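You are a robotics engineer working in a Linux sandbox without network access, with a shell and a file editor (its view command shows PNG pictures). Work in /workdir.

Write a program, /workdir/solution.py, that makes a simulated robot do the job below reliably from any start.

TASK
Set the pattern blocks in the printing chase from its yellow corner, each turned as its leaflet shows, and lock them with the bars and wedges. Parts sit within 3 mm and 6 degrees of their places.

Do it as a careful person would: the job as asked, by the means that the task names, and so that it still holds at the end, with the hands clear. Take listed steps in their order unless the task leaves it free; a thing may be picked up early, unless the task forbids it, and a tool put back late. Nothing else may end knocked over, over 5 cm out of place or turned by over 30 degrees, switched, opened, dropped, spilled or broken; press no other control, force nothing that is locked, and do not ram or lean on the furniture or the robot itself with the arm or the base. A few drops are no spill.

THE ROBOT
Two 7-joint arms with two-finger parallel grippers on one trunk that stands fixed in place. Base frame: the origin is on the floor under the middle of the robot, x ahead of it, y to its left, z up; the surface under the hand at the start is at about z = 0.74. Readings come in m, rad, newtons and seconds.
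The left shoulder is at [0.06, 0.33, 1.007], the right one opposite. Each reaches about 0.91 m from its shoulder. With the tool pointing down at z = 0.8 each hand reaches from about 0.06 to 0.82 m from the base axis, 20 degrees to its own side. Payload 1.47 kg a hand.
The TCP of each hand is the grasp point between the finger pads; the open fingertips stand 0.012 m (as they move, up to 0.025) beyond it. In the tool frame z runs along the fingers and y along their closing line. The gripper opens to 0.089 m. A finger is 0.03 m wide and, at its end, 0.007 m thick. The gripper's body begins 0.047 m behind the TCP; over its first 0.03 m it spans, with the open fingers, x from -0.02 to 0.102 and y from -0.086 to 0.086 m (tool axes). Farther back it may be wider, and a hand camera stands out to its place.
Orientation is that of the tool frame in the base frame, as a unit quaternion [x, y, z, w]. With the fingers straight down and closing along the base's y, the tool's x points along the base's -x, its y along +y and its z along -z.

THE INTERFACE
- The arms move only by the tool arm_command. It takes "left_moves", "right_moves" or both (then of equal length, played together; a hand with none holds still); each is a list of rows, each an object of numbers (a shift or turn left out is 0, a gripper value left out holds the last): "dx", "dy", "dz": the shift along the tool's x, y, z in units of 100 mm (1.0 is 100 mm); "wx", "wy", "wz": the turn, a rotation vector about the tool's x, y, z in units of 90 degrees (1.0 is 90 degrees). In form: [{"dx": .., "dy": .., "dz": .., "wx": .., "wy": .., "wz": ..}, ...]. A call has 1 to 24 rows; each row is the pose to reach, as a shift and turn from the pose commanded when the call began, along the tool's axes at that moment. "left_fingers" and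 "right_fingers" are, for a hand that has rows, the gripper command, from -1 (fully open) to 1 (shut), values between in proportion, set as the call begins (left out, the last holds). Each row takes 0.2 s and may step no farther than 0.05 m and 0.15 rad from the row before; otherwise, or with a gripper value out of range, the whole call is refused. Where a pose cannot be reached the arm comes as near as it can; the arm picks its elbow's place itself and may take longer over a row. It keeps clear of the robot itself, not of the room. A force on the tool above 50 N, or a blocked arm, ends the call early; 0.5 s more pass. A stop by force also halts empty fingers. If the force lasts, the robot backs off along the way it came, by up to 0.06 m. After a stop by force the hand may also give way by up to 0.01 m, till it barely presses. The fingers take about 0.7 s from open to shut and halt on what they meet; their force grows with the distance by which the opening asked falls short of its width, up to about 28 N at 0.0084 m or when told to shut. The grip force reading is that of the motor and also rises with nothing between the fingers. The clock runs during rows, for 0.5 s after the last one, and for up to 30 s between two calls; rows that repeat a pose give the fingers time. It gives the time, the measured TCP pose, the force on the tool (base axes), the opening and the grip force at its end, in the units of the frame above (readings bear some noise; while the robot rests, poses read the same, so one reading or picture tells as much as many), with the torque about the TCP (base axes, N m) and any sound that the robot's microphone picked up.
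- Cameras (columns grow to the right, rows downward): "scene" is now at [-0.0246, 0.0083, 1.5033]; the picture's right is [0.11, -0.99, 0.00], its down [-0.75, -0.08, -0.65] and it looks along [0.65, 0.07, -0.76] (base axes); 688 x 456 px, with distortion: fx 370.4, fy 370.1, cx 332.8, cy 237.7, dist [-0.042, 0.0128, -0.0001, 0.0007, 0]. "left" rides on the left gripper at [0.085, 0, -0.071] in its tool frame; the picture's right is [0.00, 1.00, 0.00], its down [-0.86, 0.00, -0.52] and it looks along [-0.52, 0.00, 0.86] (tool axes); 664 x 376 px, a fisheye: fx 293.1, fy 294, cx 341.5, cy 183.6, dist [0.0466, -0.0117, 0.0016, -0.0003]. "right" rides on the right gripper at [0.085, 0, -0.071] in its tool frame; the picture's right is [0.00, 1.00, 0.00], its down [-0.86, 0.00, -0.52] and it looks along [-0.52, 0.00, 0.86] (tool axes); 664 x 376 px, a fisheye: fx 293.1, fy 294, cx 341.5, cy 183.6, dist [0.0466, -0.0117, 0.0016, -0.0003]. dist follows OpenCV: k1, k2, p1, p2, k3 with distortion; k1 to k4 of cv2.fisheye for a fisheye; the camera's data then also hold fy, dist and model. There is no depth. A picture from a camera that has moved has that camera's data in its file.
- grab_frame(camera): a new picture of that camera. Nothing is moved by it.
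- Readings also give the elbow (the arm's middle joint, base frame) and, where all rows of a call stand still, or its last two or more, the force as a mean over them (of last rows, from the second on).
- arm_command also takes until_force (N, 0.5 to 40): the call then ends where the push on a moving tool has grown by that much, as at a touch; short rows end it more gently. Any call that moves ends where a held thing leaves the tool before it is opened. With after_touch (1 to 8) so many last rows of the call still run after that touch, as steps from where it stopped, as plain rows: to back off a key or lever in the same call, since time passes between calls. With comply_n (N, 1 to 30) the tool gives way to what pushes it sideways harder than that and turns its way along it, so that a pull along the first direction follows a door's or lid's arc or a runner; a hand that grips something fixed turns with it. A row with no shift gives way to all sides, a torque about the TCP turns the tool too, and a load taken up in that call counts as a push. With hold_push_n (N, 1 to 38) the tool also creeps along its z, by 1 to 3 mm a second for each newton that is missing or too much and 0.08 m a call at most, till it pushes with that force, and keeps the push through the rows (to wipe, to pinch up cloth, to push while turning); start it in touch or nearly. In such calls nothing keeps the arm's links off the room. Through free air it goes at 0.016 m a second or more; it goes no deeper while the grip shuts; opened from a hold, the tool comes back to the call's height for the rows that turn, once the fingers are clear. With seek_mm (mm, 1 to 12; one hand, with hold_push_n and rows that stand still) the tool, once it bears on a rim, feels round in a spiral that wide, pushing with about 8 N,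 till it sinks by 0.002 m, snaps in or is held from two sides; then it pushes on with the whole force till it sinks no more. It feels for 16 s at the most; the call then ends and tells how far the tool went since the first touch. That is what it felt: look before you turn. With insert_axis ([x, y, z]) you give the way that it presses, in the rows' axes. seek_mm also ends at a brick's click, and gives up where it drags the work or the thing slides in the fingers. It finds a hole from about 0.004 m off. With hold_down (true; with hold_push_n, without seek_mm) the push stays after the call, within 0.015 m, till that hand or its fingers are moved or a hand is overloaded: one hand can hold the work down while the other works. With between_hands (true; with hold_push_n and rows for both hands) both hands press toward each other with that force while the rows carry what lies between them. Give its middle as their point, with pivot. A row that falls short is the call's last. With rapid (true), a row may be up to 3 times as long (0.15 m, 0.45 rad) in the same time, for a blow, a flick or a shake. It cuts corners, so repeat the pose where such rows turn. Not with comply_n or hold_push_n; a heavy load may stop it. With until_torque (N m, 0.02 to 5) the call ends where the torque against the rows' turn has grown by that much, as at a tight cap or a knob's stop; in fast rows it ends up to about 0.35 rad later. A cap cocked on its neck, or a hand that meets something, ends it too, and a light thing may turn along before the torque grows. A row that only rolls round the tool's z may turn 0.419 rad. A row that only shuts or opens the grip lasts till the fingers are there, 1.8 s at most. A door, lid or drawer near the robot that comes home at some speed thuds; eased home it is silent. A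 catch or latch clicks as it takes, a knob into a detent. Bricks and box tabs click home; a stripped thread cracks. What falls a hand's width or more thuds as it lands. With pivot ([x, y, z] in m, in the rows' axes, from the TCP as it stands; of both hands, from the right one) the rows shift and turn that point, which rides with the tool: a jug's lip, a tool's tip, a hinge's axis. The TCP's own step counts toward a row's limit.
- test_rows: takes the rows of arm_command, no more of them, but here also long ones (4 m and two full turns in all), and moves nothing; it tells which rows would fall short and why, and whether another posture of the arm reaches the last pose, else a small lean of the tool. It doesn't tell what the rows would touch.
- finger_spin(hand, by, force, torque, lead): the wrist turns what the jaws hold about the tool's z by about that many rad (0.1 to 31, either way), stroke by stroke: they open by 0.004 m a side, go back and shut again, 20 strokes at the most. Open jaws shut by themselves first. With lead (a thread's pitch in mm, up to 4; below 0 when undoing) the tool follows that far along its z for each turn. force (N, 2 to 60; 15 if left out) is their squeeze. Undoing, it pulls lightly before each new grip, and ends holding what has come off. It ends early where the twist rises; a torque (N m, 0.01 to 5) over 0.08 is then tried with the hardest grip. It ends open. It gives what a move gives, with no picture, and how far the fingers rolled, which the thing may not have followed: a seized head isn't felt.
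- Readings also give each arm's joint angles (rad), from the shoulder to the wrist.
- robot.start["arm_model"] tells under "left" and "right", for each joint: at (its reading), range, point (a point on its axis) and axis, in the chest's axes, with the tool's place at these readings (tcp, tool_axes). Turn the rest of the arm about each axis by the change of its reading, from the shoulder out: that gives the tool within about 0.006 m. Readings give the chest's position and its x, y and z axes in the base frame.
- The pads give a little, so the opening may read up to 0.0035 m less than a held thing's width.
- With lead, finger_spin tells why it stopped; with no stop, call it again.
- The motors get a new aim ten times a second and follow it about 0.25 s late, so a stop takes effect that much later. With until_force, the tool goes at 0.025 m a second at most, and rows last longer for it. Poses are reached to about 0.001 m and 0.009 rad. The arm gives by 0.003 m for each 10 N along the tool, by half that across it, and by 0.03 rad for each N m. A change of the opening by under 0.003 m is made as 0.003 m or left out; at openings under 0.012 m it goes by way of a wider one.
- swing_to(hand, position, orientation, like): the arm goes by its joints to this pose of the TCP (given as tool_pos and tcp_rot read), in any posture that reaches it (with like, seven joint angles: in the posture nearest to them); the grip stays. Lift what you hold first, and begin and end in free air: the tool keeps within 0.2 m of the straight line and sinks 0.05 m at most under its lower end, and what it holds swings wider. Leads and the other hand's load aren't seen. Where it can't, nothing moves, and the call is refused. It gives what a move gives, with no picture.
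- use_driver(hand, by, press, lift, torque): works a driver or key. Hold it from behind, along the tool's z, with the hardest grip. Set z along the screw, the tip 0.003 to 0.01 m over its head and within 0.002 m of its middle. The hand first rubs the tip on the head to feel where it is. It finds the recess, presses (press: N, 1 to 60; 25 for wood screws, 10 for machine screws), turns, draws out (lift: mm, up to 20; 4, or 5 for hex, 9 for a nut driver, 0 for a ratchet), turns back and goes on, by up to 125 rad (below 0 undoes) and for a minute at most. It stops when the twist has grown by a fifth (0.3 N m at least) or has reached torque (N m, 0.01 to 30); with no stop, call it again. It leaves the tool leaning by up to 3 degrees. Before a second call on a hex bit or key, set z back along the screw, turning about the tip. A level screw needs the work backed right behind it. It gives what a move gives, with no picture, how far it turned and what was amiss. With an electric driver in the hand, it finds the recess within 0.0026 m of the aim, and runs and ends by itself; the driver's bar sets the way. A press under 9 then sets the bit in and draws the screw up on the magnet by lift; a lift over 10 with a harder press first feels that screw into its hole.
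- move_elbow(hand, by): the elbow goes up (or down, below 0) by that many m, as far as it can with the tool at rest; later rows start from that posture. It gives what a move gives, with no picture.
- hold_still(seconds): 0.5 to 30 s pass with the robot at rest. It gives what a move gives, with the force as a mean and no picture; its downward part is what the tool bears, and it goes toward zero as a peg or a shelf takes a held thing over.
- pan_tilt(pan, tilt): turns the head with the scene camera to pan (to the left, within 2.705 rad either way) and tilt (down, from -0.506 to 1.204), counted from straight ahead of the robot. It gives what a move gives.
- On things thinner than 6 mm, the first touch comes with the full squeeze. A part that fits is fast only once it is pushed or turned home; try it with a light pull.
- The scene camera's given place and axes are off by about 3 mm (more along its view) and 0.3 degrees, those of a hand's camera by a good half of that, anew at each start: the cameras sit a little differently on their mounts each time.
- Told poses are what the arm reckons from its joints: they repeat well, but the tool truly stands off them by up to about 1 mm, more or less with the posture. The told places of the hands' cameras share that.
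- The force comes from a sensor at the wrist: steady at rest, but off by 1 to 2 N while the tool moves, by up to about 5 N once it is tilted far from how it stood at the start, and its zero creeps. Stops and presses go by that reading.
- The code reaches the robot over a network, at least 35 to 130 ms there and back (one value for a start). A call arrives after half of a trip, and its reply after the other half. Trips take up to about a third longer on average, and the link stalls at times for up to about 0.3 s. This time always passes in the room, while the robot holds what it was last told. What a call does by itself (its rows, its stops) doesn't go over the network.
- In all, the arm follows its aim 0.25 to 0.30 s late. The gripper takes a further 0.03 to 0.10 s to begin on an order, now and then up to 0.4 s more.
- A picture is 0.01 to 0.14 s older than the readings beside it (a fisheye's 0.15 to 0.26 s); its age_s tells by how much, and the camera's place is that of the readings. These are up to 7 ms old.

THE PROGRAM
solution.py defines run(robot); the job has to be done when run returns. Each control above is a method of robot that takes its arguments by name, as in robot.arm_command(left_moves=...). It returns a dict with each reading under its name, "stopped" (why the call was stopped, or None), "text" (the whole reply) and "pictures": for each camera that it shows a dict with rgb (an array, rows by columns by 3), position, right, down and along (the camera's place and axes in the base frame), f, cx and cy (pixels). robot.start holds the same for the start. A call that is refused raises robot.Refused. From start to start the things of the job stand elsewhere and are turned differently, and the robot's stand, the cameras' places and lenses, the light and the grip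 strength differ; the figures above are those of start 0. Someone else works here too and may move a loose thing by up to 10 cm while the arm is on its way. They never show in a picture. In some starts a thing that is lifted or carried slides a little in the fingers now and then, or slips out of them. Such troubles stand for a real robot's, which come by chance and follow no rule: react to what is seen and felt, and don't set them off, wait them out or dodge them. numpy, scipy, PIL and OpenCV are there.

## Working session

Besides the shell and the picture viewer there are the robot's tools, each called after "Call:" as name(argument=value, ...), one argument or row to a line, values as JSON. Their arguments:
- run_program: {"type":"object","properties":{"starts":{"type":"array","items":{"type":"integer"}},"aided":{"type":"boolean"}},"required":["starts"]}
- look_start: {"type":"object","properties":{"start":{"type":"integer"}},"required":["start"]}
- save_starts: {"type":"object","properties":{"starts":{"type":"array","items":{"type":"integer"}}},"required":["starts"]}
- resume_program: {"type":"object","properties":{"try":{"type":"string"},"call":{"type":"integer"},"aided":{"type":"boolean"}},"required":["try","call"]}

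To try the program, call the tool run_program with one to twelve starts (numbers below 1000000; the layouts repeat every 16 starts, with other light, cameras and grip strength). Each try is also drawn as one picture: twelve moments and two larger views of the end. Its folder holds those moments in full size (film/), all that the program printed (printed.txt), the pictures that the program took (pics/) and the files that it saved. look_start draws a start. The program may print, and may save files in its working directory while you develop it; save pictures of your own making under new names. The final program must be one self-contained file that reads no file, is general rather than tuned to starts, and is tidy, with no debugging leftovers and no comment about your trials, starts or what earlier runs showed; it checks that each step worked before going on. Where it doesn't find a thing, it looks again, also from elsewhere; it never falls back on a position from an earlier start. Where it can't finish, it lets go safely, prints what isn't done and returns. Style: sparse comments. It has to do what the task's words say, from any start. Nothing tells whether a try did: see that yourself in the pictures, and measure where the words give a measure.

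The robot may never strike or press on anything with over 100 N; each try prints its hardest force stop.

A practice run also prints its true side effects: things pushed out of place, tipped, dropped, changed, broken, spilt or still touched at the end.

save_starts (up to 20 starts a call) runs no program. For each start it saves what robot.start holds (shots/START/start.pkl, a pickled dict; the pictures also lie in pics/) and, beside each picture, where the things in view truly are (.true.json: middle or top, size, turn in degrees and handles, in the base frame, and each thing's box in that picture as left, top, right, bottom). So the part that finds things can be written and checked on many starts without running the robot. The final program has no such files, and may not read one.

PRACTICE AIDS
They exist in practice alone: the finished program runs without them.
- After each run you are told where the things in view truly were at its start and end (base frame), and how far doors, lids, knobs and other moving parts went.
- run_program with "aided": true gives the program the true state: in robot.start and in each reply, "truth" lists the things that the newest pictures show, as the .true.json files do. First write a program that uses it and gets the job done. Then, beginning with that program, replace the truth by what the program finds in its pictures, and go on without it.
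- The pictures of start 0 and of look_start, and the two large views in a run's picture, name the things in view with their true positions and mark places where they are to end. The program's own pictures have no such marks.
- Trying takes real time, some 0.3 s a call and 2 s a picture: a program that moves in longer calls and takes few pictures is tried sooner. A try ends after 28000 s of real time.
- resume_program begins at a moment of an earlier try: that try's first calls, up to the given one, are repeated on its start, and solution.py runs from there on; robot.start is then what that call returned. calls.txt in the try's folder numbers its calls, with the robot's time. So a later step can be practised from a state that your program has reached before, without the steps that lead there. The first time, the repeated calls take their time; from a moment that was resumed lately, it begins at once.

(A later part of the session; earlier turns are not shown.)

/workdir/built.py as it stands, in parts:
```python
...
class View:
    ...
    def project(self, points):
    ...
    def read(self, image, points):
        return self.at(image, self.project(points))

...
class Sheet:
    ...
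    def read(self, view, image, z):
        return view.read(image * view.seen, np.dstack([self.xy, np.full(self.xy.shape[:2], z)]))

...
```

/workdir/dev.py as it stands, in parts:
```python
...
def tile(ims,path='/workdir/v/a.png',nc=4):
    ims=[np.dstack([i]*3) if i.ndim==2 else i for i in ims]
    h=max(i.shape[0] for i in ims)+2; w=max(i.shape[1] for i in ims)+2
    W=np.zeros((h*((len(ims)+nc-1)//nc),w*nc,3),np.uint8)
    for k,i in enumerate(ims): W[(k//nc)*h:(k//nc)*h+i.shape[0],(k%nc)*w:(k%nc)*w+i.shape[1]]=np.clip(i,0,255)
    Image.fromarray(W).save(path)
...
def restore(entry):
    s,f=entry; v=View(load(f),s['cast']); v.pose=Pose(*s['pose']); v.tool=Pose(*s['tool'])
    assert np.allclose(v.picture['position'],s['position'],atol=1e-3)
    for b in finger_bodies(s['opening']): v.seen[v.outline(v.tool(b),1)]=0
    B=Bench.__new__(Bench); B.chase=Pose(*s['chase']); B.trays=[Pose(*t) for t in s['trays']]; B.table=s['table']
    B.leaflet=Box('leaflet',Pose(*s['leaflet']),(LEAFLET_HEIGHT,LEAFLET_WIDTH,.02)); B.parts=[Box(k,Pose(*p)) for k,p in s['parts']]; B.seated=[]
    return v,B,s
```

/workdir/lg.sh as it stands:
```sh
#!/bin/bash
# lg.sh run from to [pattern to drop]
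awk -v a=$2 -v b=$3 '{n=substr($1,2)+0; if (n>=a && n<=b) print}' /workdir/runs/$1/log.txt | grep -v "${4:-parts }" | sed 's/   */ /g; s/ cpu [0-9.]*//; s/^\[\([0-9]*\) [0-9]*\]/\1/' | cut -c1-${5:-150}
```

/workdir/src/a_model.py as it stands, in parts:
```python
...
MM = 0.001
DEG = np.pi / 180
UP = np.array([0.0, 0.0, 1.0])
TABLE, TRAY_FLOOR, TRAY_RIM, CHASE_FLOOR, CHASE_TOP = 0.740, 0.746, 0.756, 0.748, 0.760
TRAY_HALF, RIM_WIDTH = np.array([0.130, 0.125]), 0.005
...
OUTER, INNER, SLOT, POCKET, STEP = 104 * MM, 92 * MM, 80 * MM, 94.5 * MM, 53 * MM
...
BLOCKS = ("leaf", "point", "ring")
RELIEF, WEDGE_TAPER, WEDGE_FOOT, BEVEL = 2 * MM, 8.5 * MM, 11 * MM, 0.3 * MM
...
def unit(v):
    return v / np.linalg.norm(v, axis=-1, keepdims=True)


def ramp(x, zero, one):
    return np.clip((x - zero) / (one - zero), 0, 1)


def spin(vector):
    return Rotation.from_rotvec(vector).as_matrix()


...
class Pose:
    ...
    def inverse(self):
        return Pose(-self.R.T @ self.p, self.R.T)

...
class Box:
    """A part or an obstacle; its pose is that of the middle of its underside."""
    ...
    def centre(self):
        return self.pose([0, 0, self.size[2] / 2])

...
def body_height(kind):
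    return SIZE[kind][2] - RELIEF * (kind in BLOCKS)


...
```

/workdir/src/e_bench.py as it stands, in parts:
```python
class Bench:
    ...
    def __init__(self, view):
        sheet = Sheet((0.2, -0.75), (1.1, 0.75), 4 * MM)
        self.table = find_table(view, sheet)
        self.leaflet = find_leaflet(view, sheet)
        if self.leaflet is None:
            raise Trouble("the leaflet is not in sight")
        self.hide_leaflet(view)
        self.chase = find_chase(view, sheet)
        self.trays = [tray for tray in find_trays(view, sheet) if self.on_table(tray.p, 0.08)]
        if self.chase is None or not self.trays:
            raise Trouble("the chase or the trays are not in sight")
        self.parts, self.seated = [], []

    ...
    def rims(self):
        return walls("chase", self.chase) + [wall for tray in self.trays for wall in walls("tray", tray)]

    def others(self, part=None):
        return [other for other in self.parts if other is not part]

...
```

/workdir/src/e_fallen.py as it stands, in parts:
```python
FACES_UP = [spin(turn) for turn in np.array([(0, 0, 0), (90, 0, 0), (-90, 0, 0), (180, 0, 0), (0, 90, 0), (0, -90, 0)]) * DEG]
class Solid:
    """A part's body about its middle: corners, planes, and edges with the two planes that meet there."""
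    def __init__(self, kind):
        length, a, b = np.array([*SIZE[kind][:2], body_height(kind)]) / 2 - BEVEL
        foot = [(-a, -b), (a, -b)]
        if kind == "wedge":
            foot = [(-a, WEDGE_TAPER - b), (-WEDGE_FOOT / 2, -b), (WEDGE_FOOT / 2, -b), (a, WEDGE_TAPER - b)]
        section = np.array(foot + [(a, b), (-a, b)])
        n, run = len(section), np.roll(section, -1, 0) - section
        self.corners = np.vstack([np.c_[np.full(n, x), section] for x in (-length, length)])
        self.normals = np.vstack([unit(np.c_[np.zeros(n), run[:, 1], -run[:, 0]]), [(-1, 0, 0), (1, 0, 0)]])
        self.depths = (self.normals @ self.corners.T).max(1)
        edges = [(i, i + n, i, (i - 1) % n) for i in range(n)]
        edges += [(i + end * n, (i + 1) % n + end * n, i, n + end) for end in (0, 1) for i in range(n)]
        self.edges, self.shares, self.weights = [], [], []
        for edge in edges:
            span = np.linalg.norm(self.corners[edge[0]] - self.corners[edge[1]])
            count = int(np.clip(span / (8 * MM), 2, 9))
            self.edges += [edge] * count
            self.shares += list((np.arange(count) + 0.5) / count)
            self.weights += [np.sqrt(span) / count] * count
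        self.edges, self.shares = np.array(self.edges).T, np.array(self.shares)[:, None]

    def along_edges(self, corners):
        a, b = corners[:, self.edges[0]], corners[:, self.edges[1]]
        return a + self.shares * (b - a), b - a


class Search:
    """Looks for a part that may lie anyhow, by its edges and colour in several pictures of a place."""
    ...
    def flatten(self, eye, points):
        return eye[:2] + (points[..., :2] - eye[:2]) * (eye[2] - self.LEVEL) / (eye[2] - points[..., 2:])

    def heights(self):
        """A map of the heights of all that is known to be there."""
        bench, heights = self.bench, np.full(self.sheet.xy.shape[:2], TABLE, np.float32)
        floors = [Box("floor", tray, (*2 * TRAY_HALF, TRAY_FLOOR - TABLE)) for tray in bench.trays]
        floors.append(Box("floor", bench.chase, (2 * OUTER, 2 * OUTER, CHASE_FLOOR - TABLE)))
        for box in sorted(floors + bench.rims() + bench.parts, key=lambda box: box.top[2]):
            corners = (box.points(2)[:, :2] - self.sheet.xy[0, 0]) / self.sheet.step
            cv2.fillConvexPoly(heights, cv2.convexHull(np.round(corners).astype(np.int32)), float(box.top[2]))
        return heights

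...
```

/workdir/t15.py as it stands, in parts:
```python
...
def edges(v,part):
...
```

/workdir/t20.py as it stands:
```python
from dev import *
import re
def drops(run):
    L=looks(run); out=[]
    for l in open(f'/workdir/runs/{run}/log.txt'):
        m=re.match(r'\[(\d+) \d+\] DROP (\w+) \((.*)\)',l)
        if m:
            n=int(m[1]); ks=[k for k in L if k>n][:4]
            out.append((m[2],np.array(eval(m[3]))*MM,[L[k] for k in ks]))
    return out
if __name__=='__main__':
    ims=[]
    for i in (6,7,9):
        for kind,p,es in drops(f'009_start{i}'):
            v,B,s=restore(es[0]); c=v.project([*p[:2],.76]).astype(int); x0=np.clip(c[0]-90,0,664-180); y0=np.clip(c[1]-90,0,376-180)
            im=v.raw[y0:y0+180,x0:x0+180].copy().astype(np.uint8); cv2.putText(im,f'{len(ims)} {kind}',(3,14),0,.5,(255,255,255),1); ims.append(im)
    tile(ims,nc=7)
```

```bash
cd /workdir && cp -r src src_bak1 && python3 - <<'E'
import re
p='src/e_fallen.py'; s=open(p).read()
s=s.replace('''        self.edges, self.shares = np.array(self.edges).T, np.array(self.shares)[:, None]
''','''        self.edges, self.shares = np.array(self.edges).T, np.array(self.shares)[:, None]
        self.total = np.linalg.norm(self.along_edges(self.corners[None])[1][0], axis=1) ** 0.5 @ self.weights
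''')
a=s.index('    def heights(self):'); 
s=s[:a]+'''    def heights(self, parts):
        """A map of the heights of the trays, the chase and these parts."""
        bench, heights = self.bench, np.full(self.sheet.xy.shape[:2], TABLE, np.float32)
        floors = [Box("floor", tray, (*2 * TRAY_HALF, TRAY_FLOOR - TABLE)) for tray in bench.trays]
        floors.append(Box("floor", bench.chase, (2 * OUTER, 2 * OUTER, CHASE_FLOOR - TABLE)))
        for box in sorted(floors + bench.rims() + parts, key=lambda box: box.points(2)[:, 2].max()):
            corners = box.points(2)
            cells = np.round((corners[:, :2] - self.sheet.xy[0, 0]) / self.sheet.step).astype(np.int32)
            cv2.fillConvexPoly(heights, cv2.convexHull(cells), float(np.sort(corners[:, 2])[4]))
        return heights

    def score(self, solid, colours, ground, rests, R, p, sharpness):
        """How well poses suit the pictures, without sinking into the ground or floating over all that they may rest on."""
        corners = np.einsum("nij,kj->nki", R, solid.corners) + p[:, None]
        edge = colour = weight = 0
        for view, seen, ridges, layer in zip(self.views, self.seen, self.ridges, colours):
            eye = view.pose.p
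            facing = np.einsum("nij,ni->nj", R, eye - p) @ solid.normals.T > solid.depths + 8 * MM
            points, runs = solid.along_edges(self.flatten(eye, corners))
            ways = np.round(np.arctan2(runs[..., 1], runs[..., 0]) * self.BINS / np.pi).astype(np.int32) % self.BINS
            at = self.cells(points)
            weights = (facing[:, solid.edges[2]] | facing[:, solid.edges[3]]) * seen[at] * np.linalg.norm(runs, axis=2) ** 0.5
            weights *= solid.weights
            edge += (weights * ridges[sharpness][(ways, *at)]).sum(1)
            colour += (weights * layer[self.cells(0.8 * points + 0.2 * points.mean(1, keepdims=True))]).sum(1)
            weight += weights.sum(1)
        points = solid.along_edges(corners)[0]
        at, z = self.cells(points[..., :2]), points[..., 2]
        astray = np.maximum((ground[at] - z).max(1), (z - rests[at]).min(1) - RELIEF)
        return edge * colour / (weight + 0.25 * solid.total) ** 2 * ramp(astray, 12 * MM, 2.5 * MM)

    def scatter(self, kind, solid, grounds, places):
        """Poses in which a part might have come to rest at these places."""
        n, random = len(places), self.random
        R = np.array(FACES_UP)[random.integers(5 if kind == "wedge" else 2, size=n)]
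        hinges = random.integers(4, size=n) * 90 * DEG + random.normal(0, 20 * DEG, n) * (random.random(n) < 0.3)
        leans = random.uniform(0, 45 * DEG, n) * (random.random(n) < 0.6) * (1 - 0.6 * (kind == "bar") * np.abs(np.sin(hinges)))
        R = spin(np.outer(random.uniform(0, 2 * np.pi, n), UP)) @ spin(np.c_[np.cos(hinges), np.sin(hinges), 0 * leans] * leans[:, None]) @ R
        points = solid.along_edges(np.einsum("nij,kj->nki", R, solid.corners))[0]
        under = grounds[(random.integers(len(grounds), size=(n, 1)), *self.cells(points[..., :2] + places[:, None]))]
        return R, np.c_[places, (under - points[..., 2]).max(1)]

    def climb(self, judge, R, p, rounds):
        """Keep the best poses and better each by small random steps."""
        for sharpness, keep, tries, shift, turn in rounds:
            best = np.argsort(-judge(R, p, sharpness))[:keep]
            R, p, rows = R[best], p[best], np.arange(len(best))
            for _ in range(4):
                size = self.random.random((tries, len(best), 1)) * (np.arange(tries) > 0)[:, None, None]
                turns = spin((self.random.normal(0, turn * DEG, (tries, len(best), 3)) * size).reshape(-1, 3))
                Rs = turns.reshape(tries, -1, 3, 3) @ R
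                ps = p + self.random.normal(0, shift * MM, (tries, len(best), 3)) * size
                scores = judge(Rs.reshape(-1, 3, 3), ps.reshape(-1, 3), sharpness).reshape(tries, -1)
                R, p = Rs[scores.argmax(0), rows], ps[scores.argmax(0), rows]
        order = np.argsort(-scores.max(0))
        return R[order], p[order], scores.max(0)[order]

    def relief(self, part):
        """Evidence that a block's top bears its relief: above zero where colour shows there, below where it is plain."""
        t = np.linspace(-0.013, 0.013, 7)
        spots = part.pose([(x, y, part.size[2] - MM) for x in t for y in t])
        evidence = 0
        for view in self.views:
            facing = max(0, unit(view.pose.p - part.top) @ part.pose.R[:, 2] - 0.1)
            colour = np.max([view.read(view.colour(kind), spots) for kind in BLOCKS], 0)
            evidence += facing * (view.read(view.seen, spots) * (colour - 0.12)).mean()
        return evidence

    def find(self, kind, earlier):
        """The likeliest way that a part of a kind lies, with a score. It may lie on parts that were seen `earlier`."""
        solid, random, known = Solid(kind), self.random, self.bench.others()
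        grounds = np.array([self.heights(known), self.heights(known + earlier)])
        names = ("wood", kind) if kind in BLOCKS else (kind,)
        colours = [self.sheet.read(view, np.max([view.colour(name) for name in names], 0), self.LEVEL) for view in self.views]
        judge = functools.partial(self.score, solid, colours, cv2.erode(grounds[0], np.ones((5, 5))), cv2.dilate(grounds[1], np.ones((9, 9))))
        likely = cv2.blur(sum(colours) / (sum(self.seen) + 0.5), (15, 15)) ** 3 * np.where(grounds[0] > CHASE_TOP + MM, 0.3, 1)
        likely = (likely * (np.linalg.norm(self.sheet.xy - self.place, axis=2) < 0.13)).ravel() + 1e-12
        places = self.sheet.xy.reshape(-1, 2)[random.choice(len(likely), 16000, p=likely / likely.sum())]
        _, p, _ = self.climb(judge, *self.scatter(kind, solid, grounds, places), [(0, 120, 10, 3, 7)])
        places = p[random.integers(12, size=10000), :2] + random.normal(0, 5 * MM, (10000, 2))
        R, p, _ = self.climb(judge, *self.scatter(kind, solid, grounds, places), [(0, 150, 10, 3, 7), (1, 50, 20, 2, 5), (2, 20, 40, 1.2, 3)])
        R, p = (R[:4, None] @ FACES_UP).reshape(-1, 3, 3), np.repeat(p[:4], len(FACES_UP), 0)
        R, p, scores = self.climb(judge, R, p, [(1, 24, 30, 2, 3), (2, 24, 40, 1.2, 3), (2, 10, 60, 0.6, 1.5)])
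        ways = [Box(kind, Pose(p[0], R[0] @ face) * Pose(-UP * body_height(kind) / 2)) for face in (FACES_UP[0], FACES_UP[3])]
        if kind == "wedge":
            return ways[0], scores[0]
        return max(ways, key=self.relief if kind in BLOCKS else lambda bar: bar.pose.R[2, 2]), scores[0]
'''
open(p,'w').write(s)
p='src/e_bench.py'; s=open(p).read()
s=s.replace("self.parts, self.seated = [], []","self.parts, self.fallen, self.seated = [], [], []")
s=s.replace("return [other for other in self.parts if other is not part]","return [other for other in self.parts + self.fallen if other is not part]")
open(p,'w').write(s)
s=open('dev.py').read().replace("B.seated=[]","B.seated=[]; B.fallen=[]"); open('dev.py','w').write(s)
E
cat > t22.py <<'E'
from t20 import *
from multiprocessing import Pool
D=[d for i in (6,7,9) for d in drops(f'009_start{i}')]
def drawsolid(v,part,im,sc=1,col=(255,0,255)):
    pose=part.pose*Pose(UP*body_height(part.kind)/2)
    so=Solid(part.kind); C=pose(so.corners); f=so.normals@pose.inverse()(v.pose.p)>so.depths
    for e in set(map(tuple,so.edges.T)):
        if f[e[2]] or f[e[3]]:
            q=((v.project(np.linspace(C[e[0]],C[e[1]],6))+.5)*sc-.5).round().astype(np.int32); cv2.polylines(im,[q],False,col,1)
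    q=((v.project([part.top,part.top+part.pose.R[:,2]*.015])+.5)*sc-.5).round().astype(np.int32); cv2.polylines(im,[q],False,(0,255,255),2)
def crop(v,part,text,n=180,sc=1):
    im=cv2.resize(v.raw.clip(0,255).astype(np.uint8),None,fx=sc,fy=sc,interpolation=cv2.INTER_CUBIC); drawsolid(v,part,im,sc)
    c=(v.project(part.centre)*sc).astype(int); x0=np.clip(c[0]-n//2,0,im.shape[1]-n); y0=np.clip(c[1]-n//2,0,im.shape[0]-n)
    im=im[y0:y0+n,x0:x0+n].copy(); cv2.putText(im,text,(3,14),0,.5,(255,255,255),1); return im
def one(k):
    kind,p,es=D[k]; R=[restore(e) for e in es]; V=[r[0] for r in R]; B=R[-1][1]
    tr=R[-1][2]['truth']
    B.parts=[q for q in B.parts if not(q.kind==kind and np.linalg.norm((q.pose.p-p)[:2])<0.035)]
    t0=time.time(); S=Search(V,p+[0.02,-0.02,0],B); t1=time.time(); part,sc=S.find(kind,[Box(k_,Pose(*q)) for k_,q in R[0][2]['parts']]); t2=time.time()
    c=[np.array(t['centre'])-part.centre for t in tr if t['name'].startswith(kind)]
    e=min(c,key=np.linalg.norm)*1000 if c else None
    return crop(V[0],part,f'{k} {kind} {sc:.2f} {part.pose.lean/DEG:.0f}'),f'{k} {kind} {sc:.2f} z {part.centre[2]*1000:.0f} lean {part.pose.lean/DEG:.0f} err {None if e is None else e.round()} t {t2-t1:.1f}'
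if __name__=='__main__':
    ks=list(map(int,sys.argv[1:])) or range(len(D))
    with Pool(2) as P: r=P.map(one,ks)
    print(*[x[1] for x in r],sep='\n'); tile([x[0] for x in r],nc=7)
E
OMP_NUM_THREADS=1 python3 t22.py
```

```text
0 point 0.65 z 761 lean 2 err [ 0. -1.  1.] t 1.4
1 wedge 0.56 z 755 lean 88 err None t 1.5
2 leaf 0.65 z 773 lean 1 err [-0.  0.  1.] t 1.3
3 ring 0.53 z 763 lean 88 err [-0. -0.  1.] t 1.3
4 bar 0.50 z 768 lean 3 err None t 1.6
5 point 0.58 z 760 lean 2 err [-0. -0.  0.] t 1.3
6 wedge 0.39 z 762 lean 34 err None t 1.4
7 ring 0.55 z 760 lean 1 err [-0. -0.  2.] t 1.3
8 point 0.57 z 759 lean 1 err [-0. -0.  1.] t 1.3
9 leaf 0.54 z 771 lean 94 err [1. 0. 0.] t 1.4
10 point 0.67 z 772 lean 157 err [-0. -0. -1.] t 1.4
11 wedge 0.55 z 754 lean 88 err None t 1.6
12 leaf 0.64 z 765 lean 90 err [-0.  0.  1.] t 1.3
13 ring 0.59 z 763 lean 89 err [0. 0. 1.] t 1.3
14 bar 0.30 z 778 lean 65 err None t 1.6
15 point 0.69 z 773 lean 3 err [0. 1. 1.] t 1.4
16 ring 0.60 z 759 lean 178 err [ 1. -0.  1.] t 1.3
17 point 0.66 z 761 lean 3 err [0. 0. 1.] t 1.3
18 leaf 0.58 z 764 lean 90 err [ 64. 236.   2.] t 1.4
19 bar 0.63 z 763 lean 24 err None t 1.6
20 point 0.33 z 791 lean 93 err [  3.   1. -31.] t 1.4
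21 wedge 0.46 z 773 lean 5 err None t 1.4
22 leaf 0.36 z 784 lean 10 err [  1.   2. -24.] t 1.2
23 ring 0.59 z 761 lean 3 err [-0. -1.  1.] t 1.2
24 bar 0.61 z 768 lean 6 err None t 1.5
25 point 0.67 z 774 lean 3 err [ 0. -0. -0.] t 1.2
26 wedge 0.46 z 760 lean 3 err None t 1.4
27 ring 0.56 z 762 lean 88 err [-0.  1.  2.] t 1.2
28 point 0.64 z 761 lean 1 err [-1.  0.  1.] t 1.3
29 leaf 0.61 z 772 lean 1 err [ 1. -0.  2.] t 1.3
30 bar 0.60 z 781 lean 8 err None t 1.6
31 point 0.66 z 765 lean 89 err [-1. -0.  1.] t 1.3
```

View /workdir/v/a.png

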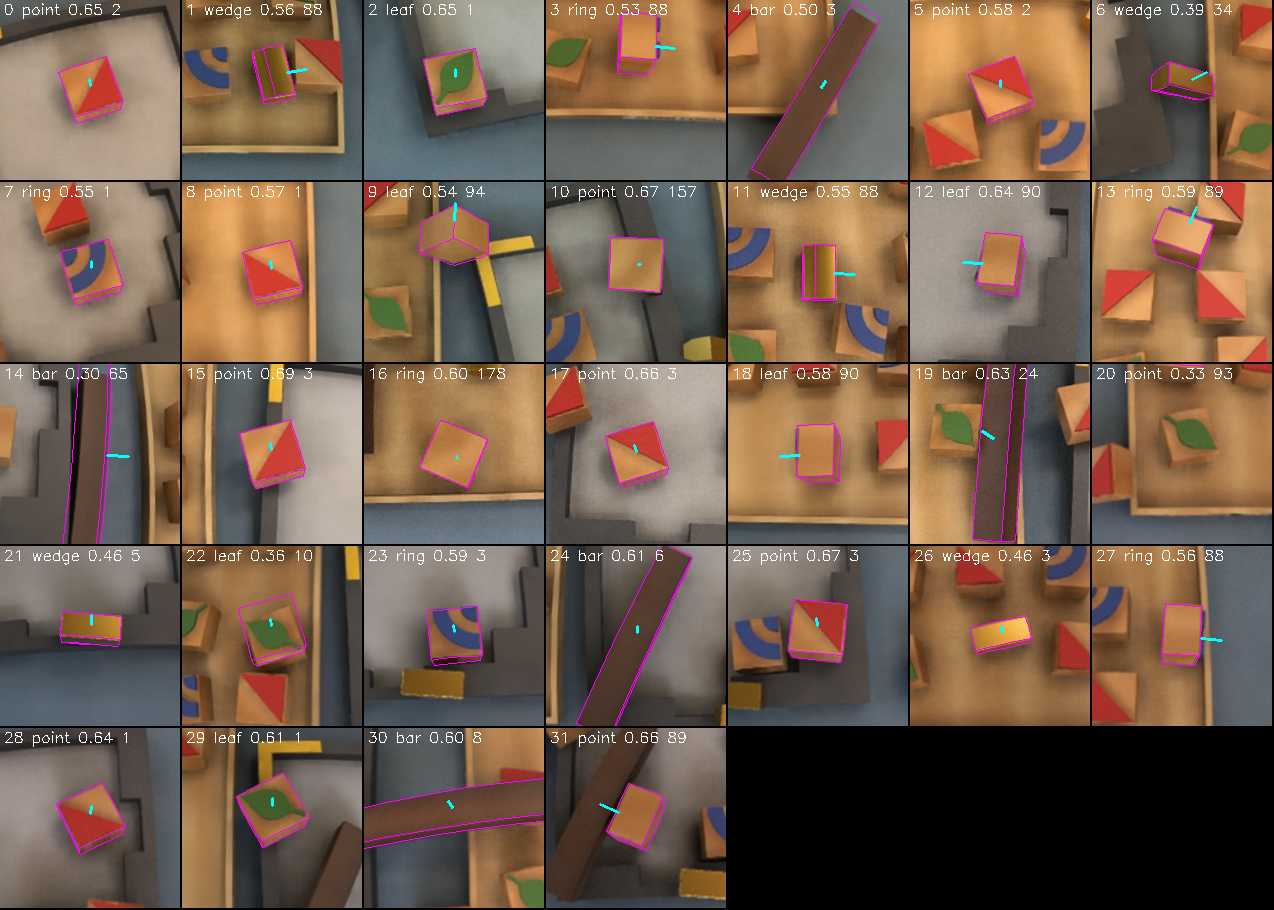

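```bash
cd /workdir && grep -h TEST runs/009_start*/log.txt | cut -c1-620 | sort | uniq | head -5; grep -h -B3 -A1 "could not reach" runs/008_start1/log.txt | head -12 | cut -c1-400; grep -h -B2 "left the tool" runs/008_start[24]/log.txt | cut -c1-200 | head -24
```

```text
[17 35] TEST far ['stopped', 'text', 'right hand would fall short', 'truth', 'pictures'] right hand would fall short: row 6 (row 6: the arm is stretched; short by 0.014 m and 0.105 rad; no clear posture reaches the last pose from here; it does with the tool turned by [0.122, -0.227, -0.07] rad about the base axes)
[17 36] TEST far ['stopped', 'text', 'right hand would fall short', 'truth', 'pictures'] right hand would fall short: row 6 (row 6: the arm is stretched; short by 0.012 m and 0.052 rad; no clear posture reaches the last pose from here; it does with the tool turned by [0.122, -0.227, -0.07] rad about the base axes)
[17 38] TEST far ['stopped', 'text', 'right hand would fall short', 'truth', 'pictures'] right hand would fall short: row 6 (row 6: the arm is stretched; short by 0.016 m and 0.105 rad; no clear posture reaches the last pose from here; it does with the tool turned by [0.122, -0.227, -0.07] rad about the base axes)
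[18 35] TEST 60 ['stopped', 'text', 'every row is in reach', 'truth', 'pictures'] every row is in reach
[18 36] TEST 60 ['stopped', 'text', 'every row is in reach', 'truth', 'pictures'] every row is in reach
[244 462]     feel r g4 short 0.0 err (-0.3,0.3,-0.1) F (-0.3,-0.2,0.3) op 45.2 
[245 464]     fingers 0 -> 36.0 F (-0.5,-0.3,0.2)
[247 469]     . arm_command ['right hand out of reach, approached as far as the arm can: row 20 (row 20: joint 1 at its end (1 is at the shoulder); short by 0.0']
[247 469] !! Trouble in move the right hand could not reach
[247 469] RECOVER at (599.0,73.5,840.6) ring
--
[262 496]     feel r g4 short 0.0 err (0.1,-0.1,0.6) F (-0.6,-0.2,0.3) op 45.2 
[263 498]     fingers 0 -> 36.0 F (-0.5,-0.7,0.5)
[265 502]     . arm_command ['right hand out of reach, approached as far as the arm can: row 10 (row 10: joint 1 at its end (1 is at the shoulder); short by 0.0']
[265 502] !! Trouble in move the right hand could not reach
[265 502] RECOVER at (587.5,75.1,840.6) ring
--
[56 112]     feel r g4 short 0.0 err (0.5,0.0,-0.4) F (0.1,0.4,0.0) op 44.8 
[57 114]     fingers 0 -> 36.1 F (0.4,0.2,-0.1)
[59 117]     STOPPED stopped in row 8 (right hand): the held thing left the tool; the commanded pose is now the measured one
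--
[134 252]     feel r g4 short 0.0 err (-0.2,-0.6,0.1) F (0.5,0.1,0.2) op 45.1 
[135 254]     fingers 0 -> 36.1 F (0.1,0.2,0.0)
[136 255]     STOPPED stopped in row 3 (right hand): the held thing left the tool; the commanded pose is now the measured one
--
[290 527]     feel l g4 short 0.0 err (-0.1,0.1,0.6) F (0.6,0.3,0.5) op 44.8 
[291 528]     fingers 0 -> 36.1 F (0.7,0.3,0.8)
[293 531]     STOPPED stopped in row 7 (left hand): the held thing left the tool; the commanded pose is now the measured one
```

```bash
cd /workdir && for i in 0 1 2 3 4 5; do echo "start $i: $(grep -h ' parts ' runs/008_start$i/log.txt | awk '{print $4}' | uniq -c | awk '{printf "%s×%s ",$2,$1}')"; done; grep -h "^\[.*  chase " runs/008_start*/log.txt | grep False | cut -c1-140 | head; ./lg.sh 008_start0 330 420 | head -70
```

```text
start 0: 32211×1 33211×1 48421×15 48422×41 48322×3 48422×5 
start 1: 33211×2 48421×1 48422×21 47422×1 48422×22 
start 2: 33211×2 47421×1 48422×48 47422×7 48422×7 
start 3: 33211×2 48422×13 48423×1 48422×40 48512×1 58422×14 36432×1 58432×1 
start 4: 15211×2 48422×59 47422×1 48422×16 
start 5: 33210×1 33211×1 48421×1 48422×63 
[378 679]   chase False (613.6,6.1,739.1)y-178.5 moved (0.0,0.0,0.0) fit (0.35,0.49)
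[378 679]   chase False (613.6,6.1,739.1)y-178.5 moved (0.0,0.0,0.0) fit (0.35,0.49)
[387 694]   chase False (613.6,6.1,739.1)y-178.5 moved (0.0,0.0,0.0) fit (0.21,0.48)
[387 694]   chase False (613.6,6.1,739.1)y-178.5 moved (0.0,0.0,0.0) fit (0.21,0.48)
[423 760]   chase False (613.3,5.1,739.0)y-178.5 moved (0.0,0.0,0.0) fit (0.40,0.30)
[423 760]   chase False (613.3,5.1,739.0)y-178.5 moved (0.0,0.0,0.0) fit (0.40,0.30)
[432 774]   chase False (613.3,5.1,739.0)y-178.5 moved (0.0,0.0,0.0) fit (0.44,0.50)
[432 774]   chase False (613.3,5.1,739.0)y-178.5 moved (0.0,0.0,0.0) fit (0.44,0.50)
[434 779]   chase False (613.3,5.1,739.0)y-178.5 moved (0.0,0.0,0.0) fit (0.44,0.48)
[434 779]   chase False (613.3,5.1,739.0)y-178.5 moved (0.0,0.0,0.0) fit (0.44,0.48)
331 chase True (612.9,5.2,739.2)y-178.6 moved (0.2,-0.1,0.1) fit (0.86,0.54)
331 forme -1.2,2.2,-1? -0.1,0.4,-0 0.0,0.1,-0 0.3,0.2,0 0.9,-0.7,0 -0.2,0.4,0 0.7,0.5,-0 1.7,1.2,0 -1.1,-0.5,-0 -0.3,-0.1,-0 0.2,0.2,0 -0.7,0.8,0 0.0,
331 PLAN first bar right direct score 3.61 of 2 (632.0,-362.5,746.0)y-0.0 head -0 tilt 10
334 same (0.4,-0.7,0.0) 0.1
336 feel r g4 short 0.0 err (0.1,-0.6,0.2) F (0.6,-0.1,-0.1) op 32.5 
337 fingers 0 -> 24.1 F (0.4,0.0,0.1)
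340 grip bar shift (-0.5,-0.2,-0.3) turn (-0.0,0.5,0.0) fit (0.90,0.74)
340 chase True (614.3,4.8,739.2)y-178.6 moved (1.3,-0.4,-0.0) fit (0.87,0.31)
342 feel r g4 short 0.0 err (-0.4,-0.6,-0.5) F (0.0,-0.2,-0.5) op 24.1 
343 feel r g2.5 short 3.3 err (-3.0,-0.5,-1.2) F (-0.9,0.1,-0.3) op 24.1 STOP
344 feel r g5 short 0.0 err (0.4,-0.1,0.6) F (0.0,0.0,-0.3) op 24.1 
345 feel r g2.5 short 2.8 err (0.3,2.6,0.8) F (0.0,0.5,0.0) op 24.1 STOP
346 feel r g6 short 0.0 err (0.1,0.2,0.2) F (-0.7,0.6,-0.4) op 24.1 
347 fingers 29 -> 28.8 F (-0.1,-0.3,-0.1)
350 chase True (614.1,4.7,738.8)y-178.6 moved (-0.2,-0.1,-0.4) fit (0.84,0.52)
350 forme -1.2,2.2,-1? -0.5,0.4,0 -0.6,-0.0,0 -0.5,0.2,-0 -0.4,-0.3,0 -0.7,0.4,-0 -0.3,0.3,0 -0.6,-0.0,0 -0.3,0.2,0 -1.2,0.1,-1 -0.4,-0.7,-1 -0.4,0.2,
352 feel r g4 short 4.6 err (1.0,0.6,4.5) F (0.0,0.1,0.5) op 0.0 STOP
353 press height 0.5
353 push 2.6 (1.0,0.0,0.0)
355 feel r g4 short 0.0 err (-0.0,-0.6,0.2) F (0.2,0.1,0.0) op 0.0 
356 feel r g3 short 1.7 err (-1.6,-0.5,-0.4) F (-0.5,0.2,-0.4) op 0.0 STOP
359 chase True (614.3,4.7,739.2)y-178.6 moved (0.2,0.0,0.4) fit (0.71,0.50)
359 forme -1.2,2.2,-1? -0.5,0.7,0 -1.0,-0.4,0 -0.6,0.1,-0 -0.4,-0.3,0? -0.7,0.5,-0 -0.3,0.3,0? -0.8,-0.0,-0 -0.3,0.2,0? -1.2,0.2,-1 -0.3,-0.5,-1 -0.2,
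359 PLAN second bar left direct score 3.77 of 1 (631.4,382.3,746.0)y-0.0 head -0 tilt 10
362 same (0.7,1.6,0.0) -0.0
364 feel l g4 short 0.0 err (0.0,0.7,0.7) F (0.6,0.6,0.4) op 33.3 
365 fingers 0 -> 24.1 F (0.3,0.6,2.8)
368 grip bar shift (-0.9,0.0,0.1) turn (0.0,1.4,-0.0) fit (0.72,0.74)
368 chase True (613.6,6.1,739.1)y-178.5 moved (-0.8,1.4,-0.2) fit (0.56,0.29)
370 feel l g4 short 0.0 err (-0.4,-0.3,0.5) F (0.3,-0.2,0.2) op 24.1 
371 feel l g2.5 short 1.7 err (-0.5,1.6,-0.5) F (0.5,1.5,-0.1) op 24.1 STOP
372 feel l g5 short 0.0 err (0.2,0.0,0.6) F (0.4,0.4,-0.2) op 24.1 
373 feel l g2.5 short 2.0 err (-1.8,-1.0,-0.2) F (-0.3,0.3,-0.3) op 24.1 STOP
374 feel l g6 short 0.0 err (-0.1,0.5,1.0) F (-1.2,0.5,0.1) op 24.1 
375 fingers 29 -> 28.8 F (0.4,0.4,0.1)
378 chase False (613.6,6.1,739.1)y-178.5 moved (0.0,0.0,0.0) fit (0.35,0.49)
378 chase False (613.6,6.1,739.1)y-178.5 moved (0.0,0.0,0.0) fit (0.35,0.49)
378 forme -1.2,2.2,-1? -0.1,0.2,-0 -0.6,-0.2,0 -0.5,0.3,0 -0.6,0.3,0 -0.2,0.7,-1 -0.6,1.0,2 -0.8,-0.0,-0? 0.0,0.6,-0 -0.6,0.2,-0 -0.3,-0.5,-1? -0.7,0.
380 feel l g4 short 3.6 err (0.5,-0.0,3.5) F (0.5,-0.3,0.8) op 0.0 STOP
381 press height -0.5
381 push 1.0 (0.0,-1.0,0.0)
383 feel l g4 short 0.0 err (0.0,0.4,0.5) F (0.7,0.2,0.0) op 0.0 
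384 feel l g3 short 0.0 err (-0.7,1.4,0.2) F (0.1,1.9,0.3) op 0.0 
387 chase False (613.6,6.1,739.1)y-178.5 moved (0.0,0.0,0.0) fit (0.21,0.48)
387 chase False (613.6,6.1,739.1)y-178.5 moved (0.0,0.0,0.0) fit (0.21,0.48)
387 forme -1.2,2.2,-1? -0.1,0.2,-0? -0.6,-0.2,0? -0.5,0.3,0? 1.3,-1.0,-0 -0.2,0.7,-1? -0.6,1.0,2? -0.8,-0.0,-0? -0.2,0.1,-0 -0.0,0.2,-0 0.1,-0.0,-1 -0
387 PLAN first wedge left direct score 3.47 of 2 (717.7,437.1,740.0)y5.3 head 5 tilt 10
389 same (0.7,0.4,0.0) -0.1
391 feel l g4 short 0.0 err (0.2,0.3,-0.6) F (0.2,0.5,0.2) op 25.5 
392 fingers 0 -> 16.8 F (0.3,0.4,0.1)
396 grip wedge shift (-0.3,0.0,1.8) turn (-0.0,2.2,0.0) fit (1.00,0.30)
396 chase True (613.1,5.5,738.5)y-178.6 moved (-0.5,-0.6,-0.6) fit (0.87,0.34)
398 feel l g4 short 0.0 err (-0.7,0.3,0.1) F (0.4,0.0,-1.1) op 16.8 
399 feel l g2.5 short 0.0 err (-0.8,-0.4,0.0) F (-0.3,0.0,-1.0) op 16.8 
400 feel l g5 short 0.0 err (-0.7,0.3,0.4) F (-0.6,0.4,-0.7) op 16.8 
401 feel l g2.5 short 2.7 err (-0.9,2.6,0.2) F (-0.9,0.8,-0.9) op 16.8 STOP
402 feel l g6 short 0.0 err (-0.0,0.0,0.3) F (-1.7,1.9,0.2) op 16.8 
403 fingers 22 -> 22.4 F (0.2,0.2,0.2)
406 chase True (612.9,5.2,738.6)y-178.6 moved (-0.2,-0.3,0.1) fit (0.83,0.45)
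406 forme -1.2,2.2,-1? -0.4,0.8,-0 -0.0,0.7,-0 -0.3,0.4,-0 1.3,-1.0,-0? -0.8,0.6,0 -0.6,1.0,2? -0.7,0.2,0 -0.2,0.5,0 -0.8,0.3,0 0.1,-0.0,-1? -0.4,0.8,
408 feel l g4 short 4.3 err (0.2,0.2,4.2) F (0.6,0.1,0.5) op 0.0 STOP
409 feel l g30 short 25.0 err (-0.5,-0.2,25.0) F (0.7,0.4,0.8) op 0.0 STOP
411 press height 0.5
413 chase True (613.3,5.1,739.0)y-178.5 moved (0.4,-0.1,0.5) fit (0.82,0.42)
413 forme -1.2,2.2,-1? -0.0,0.8,-0 -0.1,0.2,-0 -0.1,0.1,-0 1.3,-1.0,-0? -0.1,0.8,-1 0.1,0.8,0 -0.4,0.1,-0 -0.2,0.5,0? -0.2,-0.2,1 0.4,0.4,1 -0.2,0.8,-
413 PLAN second wedge right direct score 3.17 of 1 (757.1,-356.9,746.0)y128.3 head -52 tilt 20
416 same (0.9,-0.9,0.0) -0.2
418 feel r g4 short 0.0 err (-0.1,-0.4,-0.5) F (0.5,0.2,0.7) op 25.5 
419 fingers 0 -> 16.8 F (0.5,0.1,0.9)
```

View /workdir/start0/pics/000_scene.png

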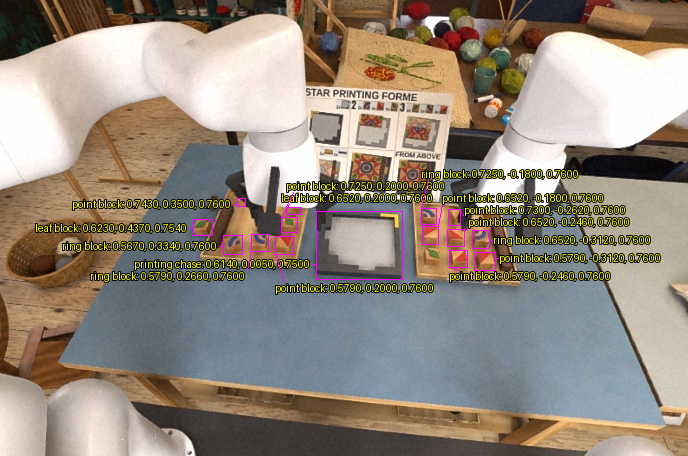

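```bash
cd /workdir && ls runs/008_start0 runs/008_start0/film; grep -h SURVEY runs/008_start*/log.txt | cut -c1-260; grep -h "PLAN.*wedge" runs/008_start*/log.txt | cut -c1-140 | awk '!s[$3 $4 $11]++'
```

```text
runs/008_start0:
calls.txt
film
film.png
log.txt
pics
printed.txt
solution.py
states.pkl

runs/008_start0/film:
00_0s.png
01_36s.png
02_70s.png
03_107s.png
04_160s.png
05_231s.png
06_356s.png
07_494s.png
08_644s.png
09_754s.png
10_883s.png
11_955s.png
[16 36] SURVEY (613.9,6.3,739.9)y-178.5 ['(652.3,-264.9,740.0)y-0.0', '(651.6,286.2,740.0)y-0.0'] (907.0,-5.7,858.7)y0.2 ['(0.2,-0.0,-0.5)', '(-0.5,-0.7,1.8)']
[16 36] SURVEY (604.4,65.1,740.8)y165.7 ['(653.1,334.6,740.0)y-0.0', '(651.9,-214.7,740.0)y-0.1'] (904.8,60.3,858.7)y0.7 ['(-1.5,-0.5,0.2)', '(-1.3,0.5,0.3)']
[16 36] SURVEY (659.7,50.9,740.0)y-178.6 ['(651.7,-214.0,740.0)y-0.0', '(651.8,335.1,740.0)y-0.1'] (914.5,71.4,858.7)y0.3 ['(1.3,1.0,-1.4)', '(-1.5,2.7,4.1)']
[16 37] SURVEY (704.1,21.4,740.0)y-92.0 ['(702.8,-264.5,740.0)y-0.3', '(701.2,286.0,740.0)y-0.1'] (957.2,12.4,858.7)y0.8 ['(0.6,-0.9,0.2)', '(-0.2,0.2,0.5)']
[16 38] SURVEY (603.1,-37.3,740.7)y167.2 ['(644.5,-334.9,740.0)y-3.0', '(652.6,235.9,740.0)y0.2'] (906.1,-39.5,858.7)y-0.1 ['(0.5,0.4,-3.9)', '(-0.4,-0.1,-1.7)']
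[16 35] SURVEY (622.9,55.9,741.0)y-88.7 ['(651.6,-214.5,740.0)y0.1', '(648.3,338.9,740.0)y1.5'] (910.5,-3.8,858.7)y0.0 ['(2.0,-1.2,2.1)', '(1.3,1.8,3.2)']
[387 694] PLAN first wedge left direct score 3.47 of 2 (717.7,437.1,740.0)y5.3 head 5 tilt 10 cpu 0.1
[413 740] PLAN second wedge right direct score 3.17 of 1 (757.1,-356.9,746.0)y128.3 head -52 tilt 20 cpu 0.1
```

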